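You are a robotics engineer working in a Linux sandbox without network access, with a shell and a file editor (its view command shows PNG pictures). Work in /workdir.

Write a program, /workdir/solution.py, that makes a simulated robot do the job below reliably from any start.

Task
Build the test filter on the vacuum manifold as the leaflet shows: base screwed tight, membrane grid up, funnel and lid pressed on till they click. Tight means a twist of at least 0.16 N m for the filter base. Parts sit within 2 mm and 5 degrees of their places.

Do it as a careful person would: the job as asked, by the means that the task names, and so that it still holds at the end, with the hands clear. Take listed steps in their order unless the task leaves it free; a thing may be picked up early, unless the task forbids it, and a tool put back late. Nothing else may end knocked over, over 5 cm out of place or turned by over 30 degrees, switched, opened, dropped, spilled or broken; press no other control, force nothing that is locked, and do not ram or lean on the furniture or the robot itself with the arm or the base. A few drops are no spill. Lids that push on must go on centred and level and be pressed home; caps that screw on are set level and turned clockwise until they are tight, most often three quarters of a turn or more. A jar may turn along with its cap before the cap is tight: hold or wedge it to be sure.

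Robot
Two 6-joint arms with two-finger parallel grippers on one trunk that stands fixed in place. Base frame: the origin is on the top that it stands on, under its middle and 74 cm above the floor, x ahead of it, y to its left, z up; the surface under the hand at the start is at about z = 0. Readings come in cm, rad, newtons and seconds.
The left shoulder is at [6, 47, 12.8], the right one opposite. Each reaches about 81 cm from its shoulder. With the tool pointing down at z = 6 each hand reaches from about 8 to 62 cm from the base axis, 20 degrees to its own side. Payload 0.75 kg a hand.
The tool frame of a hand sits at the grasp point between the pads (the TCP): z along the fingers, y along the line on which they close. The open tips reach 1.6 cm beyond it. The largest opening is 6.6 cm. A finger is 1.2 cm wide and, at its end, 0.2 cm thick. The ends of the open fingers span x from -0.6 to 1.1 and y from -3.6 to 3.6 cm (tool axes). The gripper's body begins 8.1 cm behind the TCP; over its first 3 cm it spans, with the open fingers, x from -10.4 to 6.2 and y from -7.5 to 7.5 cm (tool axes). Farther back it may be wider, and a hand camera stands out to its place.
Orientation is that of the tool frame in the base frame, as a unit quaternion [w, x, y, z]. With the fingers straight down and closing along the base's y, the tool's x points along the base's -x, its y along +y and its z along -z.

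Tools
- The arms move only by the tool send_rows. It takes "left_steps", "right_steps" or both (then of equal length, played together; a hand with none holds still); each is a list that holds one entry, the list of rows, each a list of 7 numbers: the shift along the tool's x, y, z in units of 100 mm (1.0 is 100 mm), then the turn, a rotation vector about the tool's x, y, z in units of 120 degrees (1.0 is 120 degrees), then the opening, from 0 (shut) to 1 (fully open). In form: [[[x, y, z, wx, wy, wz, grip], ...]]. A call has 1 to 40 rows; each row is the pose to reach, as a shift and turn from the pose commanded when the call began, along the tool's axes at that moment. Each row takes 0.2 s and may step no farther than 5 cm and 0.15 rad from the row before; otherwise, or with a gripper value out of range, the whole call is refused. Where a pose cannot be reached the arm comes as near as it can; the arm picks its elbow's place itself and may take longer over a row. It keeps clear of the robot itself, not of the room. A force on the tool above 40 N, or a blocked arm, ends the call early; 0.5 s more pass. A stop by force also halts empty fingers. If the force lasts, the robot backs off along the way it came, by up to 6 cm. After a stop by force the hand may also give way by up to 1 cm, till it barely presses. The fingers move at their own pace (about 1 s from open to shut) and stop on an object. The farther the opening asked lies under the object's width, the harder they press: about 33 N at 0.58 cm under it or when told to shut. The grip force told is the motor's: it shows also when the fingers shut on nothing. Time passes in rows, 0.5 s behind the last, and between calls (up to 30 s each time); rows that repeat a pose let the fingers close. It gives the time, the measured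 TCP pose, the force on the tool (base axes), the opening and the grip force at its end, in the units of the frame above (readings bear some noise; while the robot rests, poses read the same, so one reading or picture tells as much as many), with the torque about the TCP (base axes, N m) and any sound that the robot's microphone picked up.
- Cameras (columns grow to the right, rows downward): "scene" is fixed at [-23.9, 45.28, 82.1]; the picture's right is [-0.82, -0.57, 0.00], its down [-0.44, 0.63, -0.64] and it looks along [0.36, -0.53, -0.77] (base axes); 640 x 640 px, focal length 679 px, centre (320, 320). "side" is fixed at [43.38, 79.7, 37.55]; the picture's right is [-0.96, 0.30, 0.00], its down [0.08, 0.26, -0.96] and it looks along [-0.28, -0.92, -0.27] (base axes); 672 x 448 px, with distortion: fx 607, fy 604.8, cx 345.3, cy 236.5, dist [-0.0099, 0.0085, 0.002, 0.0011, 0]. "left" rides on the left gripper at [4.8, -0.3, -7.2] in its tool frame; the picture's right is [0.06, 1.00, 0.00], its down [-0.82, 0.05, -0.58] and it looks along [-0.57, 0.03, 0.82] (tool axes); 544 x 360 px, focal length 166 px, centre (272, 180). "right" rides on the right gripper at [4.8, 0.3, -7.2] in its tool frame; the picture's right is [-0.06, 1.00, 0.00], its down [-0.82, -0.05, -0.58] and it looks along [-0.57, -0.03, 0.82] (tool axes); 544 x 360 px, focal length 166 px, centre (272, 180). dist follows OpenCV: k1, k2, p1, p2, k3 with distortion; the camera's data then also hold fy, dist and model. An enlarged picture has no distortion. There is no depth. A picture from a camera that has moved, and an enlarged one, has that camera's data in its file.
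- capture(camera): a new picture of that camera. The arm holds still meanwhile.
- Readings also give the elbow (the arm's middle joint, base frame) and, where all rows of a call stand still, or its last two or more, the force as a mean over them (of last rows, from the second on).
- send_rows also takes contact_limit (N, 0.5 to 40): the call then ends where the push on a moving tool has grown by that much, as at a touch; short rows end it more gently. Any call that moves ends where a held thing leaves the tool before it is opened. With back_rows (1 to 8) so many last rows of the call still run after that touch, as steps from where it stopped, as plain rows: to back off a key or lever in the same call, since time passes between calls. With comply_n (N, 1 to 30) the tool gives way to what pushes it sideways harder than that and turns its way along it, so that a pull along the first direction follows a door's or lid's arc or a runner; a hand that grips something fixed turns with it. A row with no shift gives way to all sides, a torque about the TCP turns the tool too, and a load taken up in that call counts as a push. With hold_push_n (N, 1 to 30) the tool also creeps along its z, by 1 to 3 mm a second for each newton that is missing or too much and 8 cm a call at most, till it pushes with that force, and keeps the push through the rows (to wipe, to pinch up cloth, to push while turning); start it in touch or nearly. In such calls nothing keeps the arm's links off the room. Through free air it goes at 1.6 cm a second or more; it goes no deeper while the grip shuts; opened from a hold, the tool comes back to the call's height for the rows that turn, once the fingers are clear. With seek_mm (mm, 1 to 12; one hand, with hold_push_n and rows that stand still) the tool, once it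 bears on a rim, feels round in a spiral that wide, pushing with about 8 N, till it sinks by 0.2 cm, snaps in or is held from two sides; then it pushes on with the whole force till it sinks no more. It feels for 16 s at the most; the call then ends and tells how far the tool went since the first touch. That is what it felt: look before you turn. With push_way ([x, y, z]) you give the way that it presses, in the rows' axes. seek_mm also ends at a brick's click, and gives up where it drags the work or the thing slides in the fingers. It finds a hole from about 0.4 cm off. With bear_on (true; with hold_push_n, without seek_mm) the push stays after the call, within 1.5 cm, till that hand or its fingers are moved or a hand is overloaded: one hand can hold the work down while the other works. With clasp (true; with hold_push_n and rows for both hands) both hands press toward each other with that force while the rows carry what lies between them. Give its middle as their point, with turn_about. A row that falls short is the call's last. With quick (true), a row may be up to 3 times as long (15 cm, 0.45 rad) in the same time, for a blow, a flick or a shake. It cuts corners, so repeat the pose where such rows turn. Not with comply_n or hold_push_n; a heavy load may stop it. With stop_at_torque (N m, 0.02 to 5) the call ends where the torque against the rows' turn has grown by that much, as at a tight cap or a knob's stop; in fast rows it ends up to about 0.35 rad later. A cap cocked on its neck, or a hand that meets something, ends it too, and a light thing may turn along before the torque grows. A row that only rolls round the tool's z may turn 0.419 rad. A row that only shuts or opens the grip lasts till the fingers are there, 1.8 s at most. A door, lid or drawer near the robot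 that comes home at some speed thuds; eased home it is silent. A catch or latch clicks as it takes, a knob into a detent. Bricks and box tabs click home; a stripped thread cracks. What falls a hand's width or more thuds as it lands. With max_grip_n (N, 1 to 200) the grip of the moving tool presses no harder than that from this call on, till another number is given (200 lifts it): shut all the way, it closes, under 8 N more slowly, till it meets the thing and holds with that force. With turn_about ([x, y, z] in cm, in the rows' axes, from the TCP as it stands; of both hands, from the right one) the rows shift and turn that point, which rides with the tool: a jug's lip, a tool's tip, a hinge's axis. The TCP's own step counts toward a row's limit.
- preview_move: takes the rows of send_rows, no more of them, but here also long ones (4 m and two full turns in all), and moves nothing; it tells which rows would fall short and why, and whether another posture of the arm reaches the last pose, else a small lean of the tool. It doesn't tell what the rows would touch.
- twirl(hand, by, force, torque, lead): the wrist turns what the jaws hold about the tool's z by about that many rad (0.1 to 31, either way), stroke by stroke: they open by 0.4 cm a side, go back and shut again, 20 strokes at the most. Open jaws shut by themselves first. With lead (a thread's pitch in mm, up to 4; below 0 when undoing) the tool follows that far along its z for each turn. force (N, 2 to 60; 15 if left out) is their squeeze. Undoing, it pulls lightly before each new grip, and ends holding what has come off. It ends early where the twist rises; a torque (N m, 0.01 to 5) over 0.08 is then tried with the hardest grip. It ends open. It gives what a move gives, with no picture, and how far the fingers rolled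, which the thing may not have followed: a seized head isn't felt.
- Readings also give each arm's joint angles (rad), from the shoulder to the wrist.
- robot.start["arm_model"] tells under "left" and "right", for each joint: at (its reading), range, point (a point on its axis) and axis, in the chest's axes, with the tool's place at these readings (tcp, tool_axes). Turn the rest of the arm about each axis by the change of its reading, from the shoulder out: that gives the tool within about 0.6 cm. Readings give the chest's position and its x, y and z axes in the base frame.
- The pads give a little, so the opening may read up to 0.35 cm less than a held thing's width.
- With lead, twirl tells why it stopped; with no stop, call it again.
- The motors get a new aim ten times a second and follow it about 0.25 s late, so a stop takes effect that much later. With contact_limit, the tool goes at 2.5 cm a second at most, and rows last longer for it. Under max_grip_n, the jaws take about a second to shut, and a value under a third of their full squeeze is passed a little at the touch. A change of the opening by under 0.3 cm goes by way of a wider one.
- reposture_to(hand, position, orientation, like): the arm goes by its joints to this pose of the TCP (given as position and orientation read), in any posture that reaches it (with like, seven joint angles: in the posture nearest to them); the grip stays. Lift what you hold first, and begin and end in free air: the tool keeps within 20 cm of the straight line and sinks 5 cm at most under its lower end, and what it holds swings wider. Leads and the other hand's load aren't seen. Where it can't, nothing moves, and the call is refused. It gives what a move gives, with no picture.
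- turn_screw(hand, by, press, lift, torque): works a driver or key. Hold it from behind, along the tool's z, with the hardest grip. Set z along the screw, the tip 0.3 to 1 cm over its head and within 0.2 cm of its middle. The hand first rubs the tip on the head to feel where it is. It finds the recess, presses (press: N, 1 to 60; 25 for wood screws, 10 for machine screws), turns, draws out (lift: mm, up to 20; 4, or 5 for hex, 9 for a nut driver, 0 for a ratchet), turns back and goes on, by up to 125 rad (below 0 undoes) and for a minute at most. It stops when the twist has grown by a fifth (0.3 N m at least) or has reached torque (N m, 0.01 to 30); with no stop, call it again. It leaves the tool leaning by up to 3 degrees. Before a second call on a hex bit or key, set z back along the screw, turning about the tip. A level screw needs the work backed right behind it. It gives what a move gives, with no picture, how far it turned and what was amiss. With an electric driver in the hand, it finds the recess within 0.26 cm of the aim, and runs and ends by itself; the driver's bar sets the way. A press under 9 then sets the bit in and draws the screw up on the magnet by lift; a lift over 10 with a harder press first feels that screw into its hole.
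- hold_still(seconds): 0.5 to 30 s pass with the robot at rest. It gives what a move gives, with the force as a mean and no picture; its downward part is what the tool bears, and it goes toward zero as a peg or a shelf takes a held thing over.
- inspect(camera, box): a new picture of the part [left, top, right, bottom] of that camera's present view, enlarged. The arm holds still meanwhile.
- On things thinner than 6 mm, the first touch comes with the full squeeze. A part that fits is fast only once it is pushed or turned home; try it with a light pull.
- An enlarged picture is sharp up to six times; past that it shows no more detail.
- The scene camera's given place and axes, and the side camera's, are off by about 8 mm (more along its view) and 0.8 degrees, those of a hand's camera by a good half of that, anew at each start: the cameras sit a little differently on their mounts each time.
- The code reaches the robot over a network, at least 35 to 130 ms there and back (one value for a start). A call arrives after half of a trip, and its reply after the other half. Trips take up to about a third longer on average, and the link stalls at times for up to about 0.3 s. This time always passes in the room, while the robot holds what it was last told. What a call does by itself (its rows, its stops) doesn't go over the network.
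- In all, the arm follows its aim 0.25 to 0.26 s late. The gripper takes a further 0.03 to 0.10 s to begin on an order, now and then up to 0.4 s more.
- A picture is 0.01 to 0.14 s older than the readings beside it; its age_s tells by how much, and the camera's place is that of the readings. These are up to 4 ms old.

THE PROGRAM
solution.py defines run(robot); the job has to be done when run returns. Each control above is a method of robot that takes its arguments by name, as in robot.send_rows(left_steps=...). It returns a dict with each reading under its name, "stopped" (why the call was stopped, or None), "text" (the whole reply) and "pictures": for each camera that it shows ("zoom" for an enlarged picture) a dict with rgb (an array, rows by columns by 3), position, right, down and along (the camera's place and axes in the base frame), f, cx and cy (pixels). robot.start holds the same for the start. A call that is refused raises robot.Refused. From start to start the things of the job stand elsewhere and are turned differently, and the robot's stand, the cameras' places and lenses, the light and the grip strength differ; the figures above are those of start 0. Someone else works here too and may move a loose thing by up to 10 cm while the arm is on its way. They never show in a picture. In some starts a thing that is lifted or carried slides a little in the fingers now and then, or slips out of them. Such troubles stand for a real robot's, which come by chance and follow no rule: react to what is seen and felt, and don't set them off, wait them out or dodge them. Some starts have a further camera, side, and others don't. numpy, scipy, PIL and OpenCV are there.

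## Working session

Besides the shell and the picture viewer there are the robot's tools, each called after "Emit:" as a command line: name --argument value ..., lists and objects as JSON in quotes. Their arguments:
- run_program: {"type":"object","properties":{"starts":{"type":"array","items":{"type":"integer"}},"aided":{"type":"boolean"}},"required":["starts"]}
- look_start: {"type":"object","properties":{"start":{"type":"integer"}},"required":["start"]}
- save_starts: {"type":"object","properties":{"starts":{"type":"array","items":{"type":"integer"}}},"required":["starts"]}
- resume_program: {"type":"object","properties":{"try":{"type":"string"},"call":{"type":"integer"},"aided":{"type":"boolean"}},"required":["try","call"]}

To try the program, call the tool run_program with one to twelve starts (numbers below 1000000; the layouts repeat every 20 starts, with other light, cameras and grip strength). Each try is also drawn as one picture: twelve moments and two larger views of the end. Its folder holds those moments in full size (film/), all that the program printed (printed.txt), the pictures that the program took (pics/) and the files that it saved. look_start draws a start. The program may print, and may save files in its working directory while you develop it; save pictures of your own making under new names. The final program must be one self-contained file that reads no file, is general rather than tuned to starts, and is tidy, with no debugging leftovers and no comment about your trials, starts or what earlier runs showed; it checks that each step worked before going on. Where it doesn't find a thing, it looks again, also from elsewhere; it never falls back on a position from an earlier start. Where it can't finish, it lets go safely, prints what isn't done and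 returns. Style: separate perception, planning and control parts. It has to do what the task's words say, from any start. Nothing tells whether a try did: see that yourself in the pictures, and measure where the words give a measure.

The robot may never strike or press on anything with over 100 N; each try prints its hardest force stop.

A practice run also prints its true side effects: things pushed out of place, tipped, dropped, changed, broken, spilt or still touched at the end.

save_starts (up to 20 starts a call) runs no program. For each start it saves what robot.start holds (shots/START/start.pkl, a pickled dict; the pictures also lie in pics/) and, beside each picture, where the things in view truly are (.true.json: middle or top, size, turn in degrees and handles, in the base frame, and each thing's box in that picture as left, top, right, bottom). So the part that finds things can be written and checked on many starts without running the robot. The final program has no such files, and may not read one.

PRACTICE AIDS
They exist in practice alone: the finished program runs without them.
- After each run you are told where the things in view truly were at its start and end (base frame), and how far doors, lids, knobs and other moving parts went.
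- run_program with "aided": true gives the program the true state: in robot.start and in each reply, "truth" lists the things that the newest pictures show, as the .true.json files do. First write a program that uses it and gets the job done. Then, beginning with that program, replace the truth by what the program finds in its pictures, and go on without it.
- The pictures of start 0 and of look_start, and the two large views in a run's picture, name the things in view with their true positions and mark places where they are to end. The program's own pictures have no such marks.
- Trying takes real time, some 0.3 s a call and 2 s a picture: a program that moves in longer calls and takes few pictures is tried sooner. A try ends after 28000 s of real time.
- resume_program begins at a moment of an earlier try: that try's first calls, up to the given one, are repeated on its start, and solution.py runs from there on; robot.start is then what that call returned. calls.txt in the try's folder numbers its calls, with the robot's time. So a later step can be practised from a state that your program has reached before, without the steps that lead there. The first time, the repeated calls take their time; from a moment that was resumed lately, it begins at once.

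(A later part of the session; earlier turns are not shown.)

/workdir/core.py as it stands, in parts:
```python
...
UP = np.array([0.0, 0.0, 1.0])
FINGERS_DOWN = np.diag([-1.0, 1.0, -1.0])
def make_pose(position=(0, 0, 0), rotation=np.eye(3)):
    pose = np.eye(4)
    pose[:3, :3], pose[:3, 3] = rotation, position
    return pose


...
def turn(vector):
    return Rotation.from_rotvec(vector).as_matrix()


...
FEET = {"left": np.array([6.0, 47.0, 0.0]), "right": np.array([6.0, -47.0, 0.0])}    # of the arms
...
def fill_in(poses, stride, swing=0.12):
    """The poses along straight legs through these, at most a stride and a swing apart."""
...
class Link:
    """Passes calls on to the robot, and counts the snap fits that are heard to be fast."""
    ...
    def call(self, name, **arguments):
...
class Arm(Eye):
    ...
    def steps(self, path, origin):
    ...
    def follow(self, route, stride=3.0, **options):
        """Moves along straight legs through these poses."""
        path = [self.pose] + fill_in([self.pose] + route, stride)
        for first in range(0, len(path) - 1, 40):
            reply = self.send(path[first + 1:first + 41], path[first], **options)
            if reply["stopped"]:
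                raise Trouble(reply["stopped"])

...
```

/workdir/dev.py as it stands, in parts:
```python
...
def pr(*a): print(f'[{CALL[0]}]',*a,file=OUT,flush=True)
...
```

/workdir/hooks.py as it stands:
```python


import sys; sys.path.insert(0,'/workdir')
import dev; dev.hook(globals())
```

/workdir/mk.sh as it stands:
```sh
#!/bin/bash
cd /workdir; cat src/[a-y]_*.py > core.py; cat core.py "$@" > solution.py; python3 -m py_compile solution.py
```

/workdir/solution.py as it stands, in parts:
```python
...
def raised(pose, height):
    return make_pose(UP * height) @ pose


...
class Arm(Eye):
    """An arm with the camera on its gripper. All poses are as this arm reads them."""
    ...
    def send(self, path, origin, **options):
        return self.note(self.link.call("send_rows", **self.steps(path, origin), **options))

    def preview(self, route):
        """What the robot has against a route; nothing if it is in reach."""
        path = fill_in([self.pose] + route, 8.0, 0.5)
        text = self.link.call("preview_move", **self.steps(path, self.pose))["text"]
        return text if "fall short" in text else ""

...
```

```bash
cd /workdir && ls runs | tail -3 && cut -c1-220 runs/048_start306/log.txt | head -120
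```

```text
047_start310
047_start311
048_start306
[1] CALL hold_still {'seconds': 0.5}   [21.39, -42.42, 30.12] [5.5, 2.6, 3.4] [0.01, -0.27, -0.07] 6.57
[5]       . l 2 [20.67, 42.93, 32.86] [-5.2, 0.4, -8.8] [-0.06, -0.26, -0.02] 6.59
[6]       . l 1 [21.15, 42.38, 30.47] [1.5, 0.8, 5.2] [0.02, 0.28, -0.03] 6.59
[8]    f001_calibrate__resume sup 0.84 n 81 pos [20.63 42.17 30.5 ] d [-0.58 -0.21  0.1 ] tilt [  44.5 -174.1] 
[8] calib True
[9]       . r 2 [21.08, -42.52, 33.12] [-4.4, -1.0, -7.2] [0.04, -0.23, -0.02] 6.57
[10]       . r 2 [21.37, -42.29, 30.16] [5.1, 1.3, 6.3] [-0.03, 0.27, 0.04] 6.57
[12]    f002_calibrate__resume sup 0.99 n 95 pos [ 20.92 -42.85  30.54] d [-0.4  -0.53  0.43] tilt [  22.1 -177.8] 
[12] calib True
[14]    f003_funnel_identify sup 0.13 n 28 pos [14.26 35.7   0.01] d [ 0.21 -0.05  0.01] tilt [-0.5  0.2] T[14.2, 35.4] z-1.2 tilt90 yaw100.0
[15]    f004_lid_identify sup 0.91 n 125 pos [35.87 10.79 -0.45] d [ 0.12 -0.11 -0.45] tilt [ 0.7 -0.7] T[35.7, 10.1] z0.0 tilt0 yaw85.0
[15] seen scene False 3 {'lid': [35.9, 10.8]}
[17]    f005_funnel_identify sup 0.12 n 25 pos [14.31 35.67  0.  ] d [ 0.26 -0.08  0.  ] tilt [-0.8 -0.2] T[14.2, 35.4] z-1.2 tilt90 yaw100.0
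[18]    f006_funnel_any sup 0.84 n 140 mid [14.37 35.79  2.5 ] tilt 90 T[14.2, 35.4] z-1.2 tilt90 yaw100.0
[19]    f007_lid_identify sup 0.91 n 126 pos [35.87 10.79 -0.45] d [ 0.12 -0.11 -0.45] tilt [ 0.7 -0.7] T[35.7, 10.1] z0.0 tilt0 yaw85.0
[19] seen scene True 4 {'lid': [35.9, 10.8], 'funnel': [10.7, 35.1]}
[20]       . l 3 [21.18, 42.34, 30.25] [-0.1, 0.5, 2.7] [0.01, 0.22, 0.01] 6.59
[20] over left [10.68 35.13  2.49] None 0 calls
[21]       . l 3 [21.18, 42.34, 30.24] [0.3, 0.2, 1.9] [-0.02, 0.2, 0.0] 6.59
[22] preview hort: row 8, 9, 10 (row 8: the arm would meet the robot's body; short by 1.7 c
[23] preview hort: row 8, 9, 10 (row 8: the arm would meet the robot's body; short by 0.8 c
[24] preview hort: row 7, 8, 9 (row 7: the arm would meet the robot's body; short by 0.3 cm
[25] preview hort: row 8, 9 (row 8: the arm would meet the robot's body; short by 5.2 cm an
[26] preview hort: row 8, 9, 10 (row 8: the arm would meet the robot's body; short by 0.8 c
[27] preview hort: row 8, 9, 10 (row 8: the arm would meet the robot's body; short by 0.5 c
[28] preview hort: row 7, 8, 9 (row 7: the arm would meet the robot's body; short by 0.3 cm
[29] preview hort: row 8, 9 (row 8: the arm would meet the robot's body; short by 5.2 cm an
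[30] preview hort: row 8, 9, 10 (row 8: the arm would meet the robot's body; short by 0.8 c
[31] preview hort: row 8, 9, 10 (row 8: the arm would meet the robot's body; short by 2.1 c
[32] preview hort: row 7, 8, 9 (row 7: the arm would meet the robot's body; short by 1.9 cm
[33] preview hort: row 10, 11, 12 (row 10: the arm would meet the robot's body; short by 2.
[34] preview hort: row 8, 9, 10 (row 8: the arm would meet the robot's body; short by 1.0 c
[35] preview hort: row 10, 11, 12 (row 10: the arm would meet the robot's body; short by 1.
[36] preview hort: row 10, 11, 12 (row 10: the arm would meet the robot's body; short by 2.
[37] preview hort: row 8, 9, 10 (row 8: the arm would meet the robot's body; short by 2.8 c
[38] preview hort: row 8, 9, 10 (row 8: the arm would meet the robot's body; short by 2.4 c
[39] preview hort: row 8, 9, 10 (row 8: the arm would meet the robot's body; short by 1.4 c
[39] over left [10.68 35.13  2.49] None 18 calls
[39] [[-1.   -0.   -0.01 21.18]
 [-0.    1.    0.   42.34]
 [ 0.01  0.   -1.   30.24]
 [ 0.    0.    0.    1.  ]] [-6.   50.77 40.75]
[40]       . l 1 [21.32, 42.26, 29.27] [4.8, -1.0, 6.0] [0.03, 0.27, -0.05] 6.59
[40] time: 468.7
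left_position: [21.32, 42.26, 29.27]
left_orientation: [-0.006, -0.002, 1.0, 0.002]
left_ft_force: [4.8, -1.0, 6.0]
left_ft_torque: [0.03, 0.27, -0.05]
left_width: 6.59
left_grip_force: 0.0
left_joint angles: [0.3, -0.616, 0.0, 1.899, -0.002, 1.871, 0.304]
left_elbow: [-6.0, 50.77, 40.75]
right_position: [21.3, -42.33, 29.98]
right_orientation: [-0.006, 0.0, 1.0, 0.001]
right_ft_force: [4.3, 0.2, 4.0]
right_ft_torque: [0.01, 0.2, 0.04]
right_width: 6.57
right_grip_force: 0.0
right_joint angles: [0.291, -0.613, 0.0, 1.873, 0.005, 1.892, 0.291]
right_elbow: [-5.96, -50.73, 40.72]
left joints allow a turn about the tool's z of: [3.316, -2.618]
chest position: [0.0, -0.0, 12.81]
chest axes: [[1.0, 0.0, 0.0], [0.0, 1.0, 0.0], [0.0, 0.0, 1.0]]
[41]       . l 1 [21.35, 42.27, 28.25] [5.6, -1.7, 7.2] [0.05, 0.3, -0.02] 6.59
[41] time: 469.5
left_position: [21.35, 42.27, 28.25]
left_orientation: [-0.009, -0.002, 1.0, 0.003]
left_ft_force: [5.6, -1.7, 7.2]
left_ft_torque: [0.05, 0.3, -0.02]
left_width: 6.59
left_grip_force: 0.1
left_joint angles: [0.3, -0.62, 0.0, 1.937, -0.002, 1.843, 0.304]
left_elbow: [-6.13, 50.68, 40.63]
right_position: [21.28, -42.3, 29.98]
right_orientation: [-0.005, -0.001, 1.0, 0.001]
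right_ft_force: [3.8, -0.6, 1.8]
right_ft_torque: [0.01, 0.08, 0.05]
right_width: 6.57
right_grip_force: 0.1
right_joint angles: [0.293, -0.613, 0.0, 1.873, 0.005, 1.892, 0.293]
right_elbow: [-5.84, -50.55, 40.96]
left joints allow a turn about the tool's z of: [3.316, -2.618]
chest position: [0.0, -0.0, 12.81]
chest axes: [[1.0, 0.0, 0.0], [0.0, 1.0, 0.0], [0.0, 0.0, 1.0]]
[42]       . l 1 [21.44, 42.15, 27.19] [5.2, -1.3, 6.4] [0.13, 0.29, -0.02] 6.59
[42] time: 470.3
left_position: [21.44, 42.15, 27.19]
left_orientation: [-0.009, -0.002, 1.0, 0.003]
left_ft_force: [5.2, -1.3, 6.4]
left_ft_torque: [0.13, 0.29, -0.02]
left_width: 6.59
left_grip_force: 0.1
left_joint angles: [0.305, -0.625, 0.0, 1.976, -0.002, 1.81, 0.307]
left_elbow: [-6.02, 50.92, 40.71]
right_position: [21.28, -42.3, 29.97]
right_orientation: [-0.005, -0.001, 1.0, 0.001]
right_ft_force: [4.0, -0.5, 1.6]
right_ft_torque: [-0.02, 0.12, 0.04]
right_width: 6.57
right_grip_force: 0.0
right_joint angles: [0.293, -0.613, 0.0, 1.873, 0.005, 1.892, 0.293]
right_elbow: [-5.84, -50.55, 40.96]
left joints allow a turn about the tool's z of: [3.316, -2.618]
chest position: [0.0, -0.0, 12.81]
chest axes: [[1.0, 0.0, 0.0], [0.0, 1.0, 0.0], [0.0, 0.0, 1.0]]
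[44] END real 25 cpu 6
```

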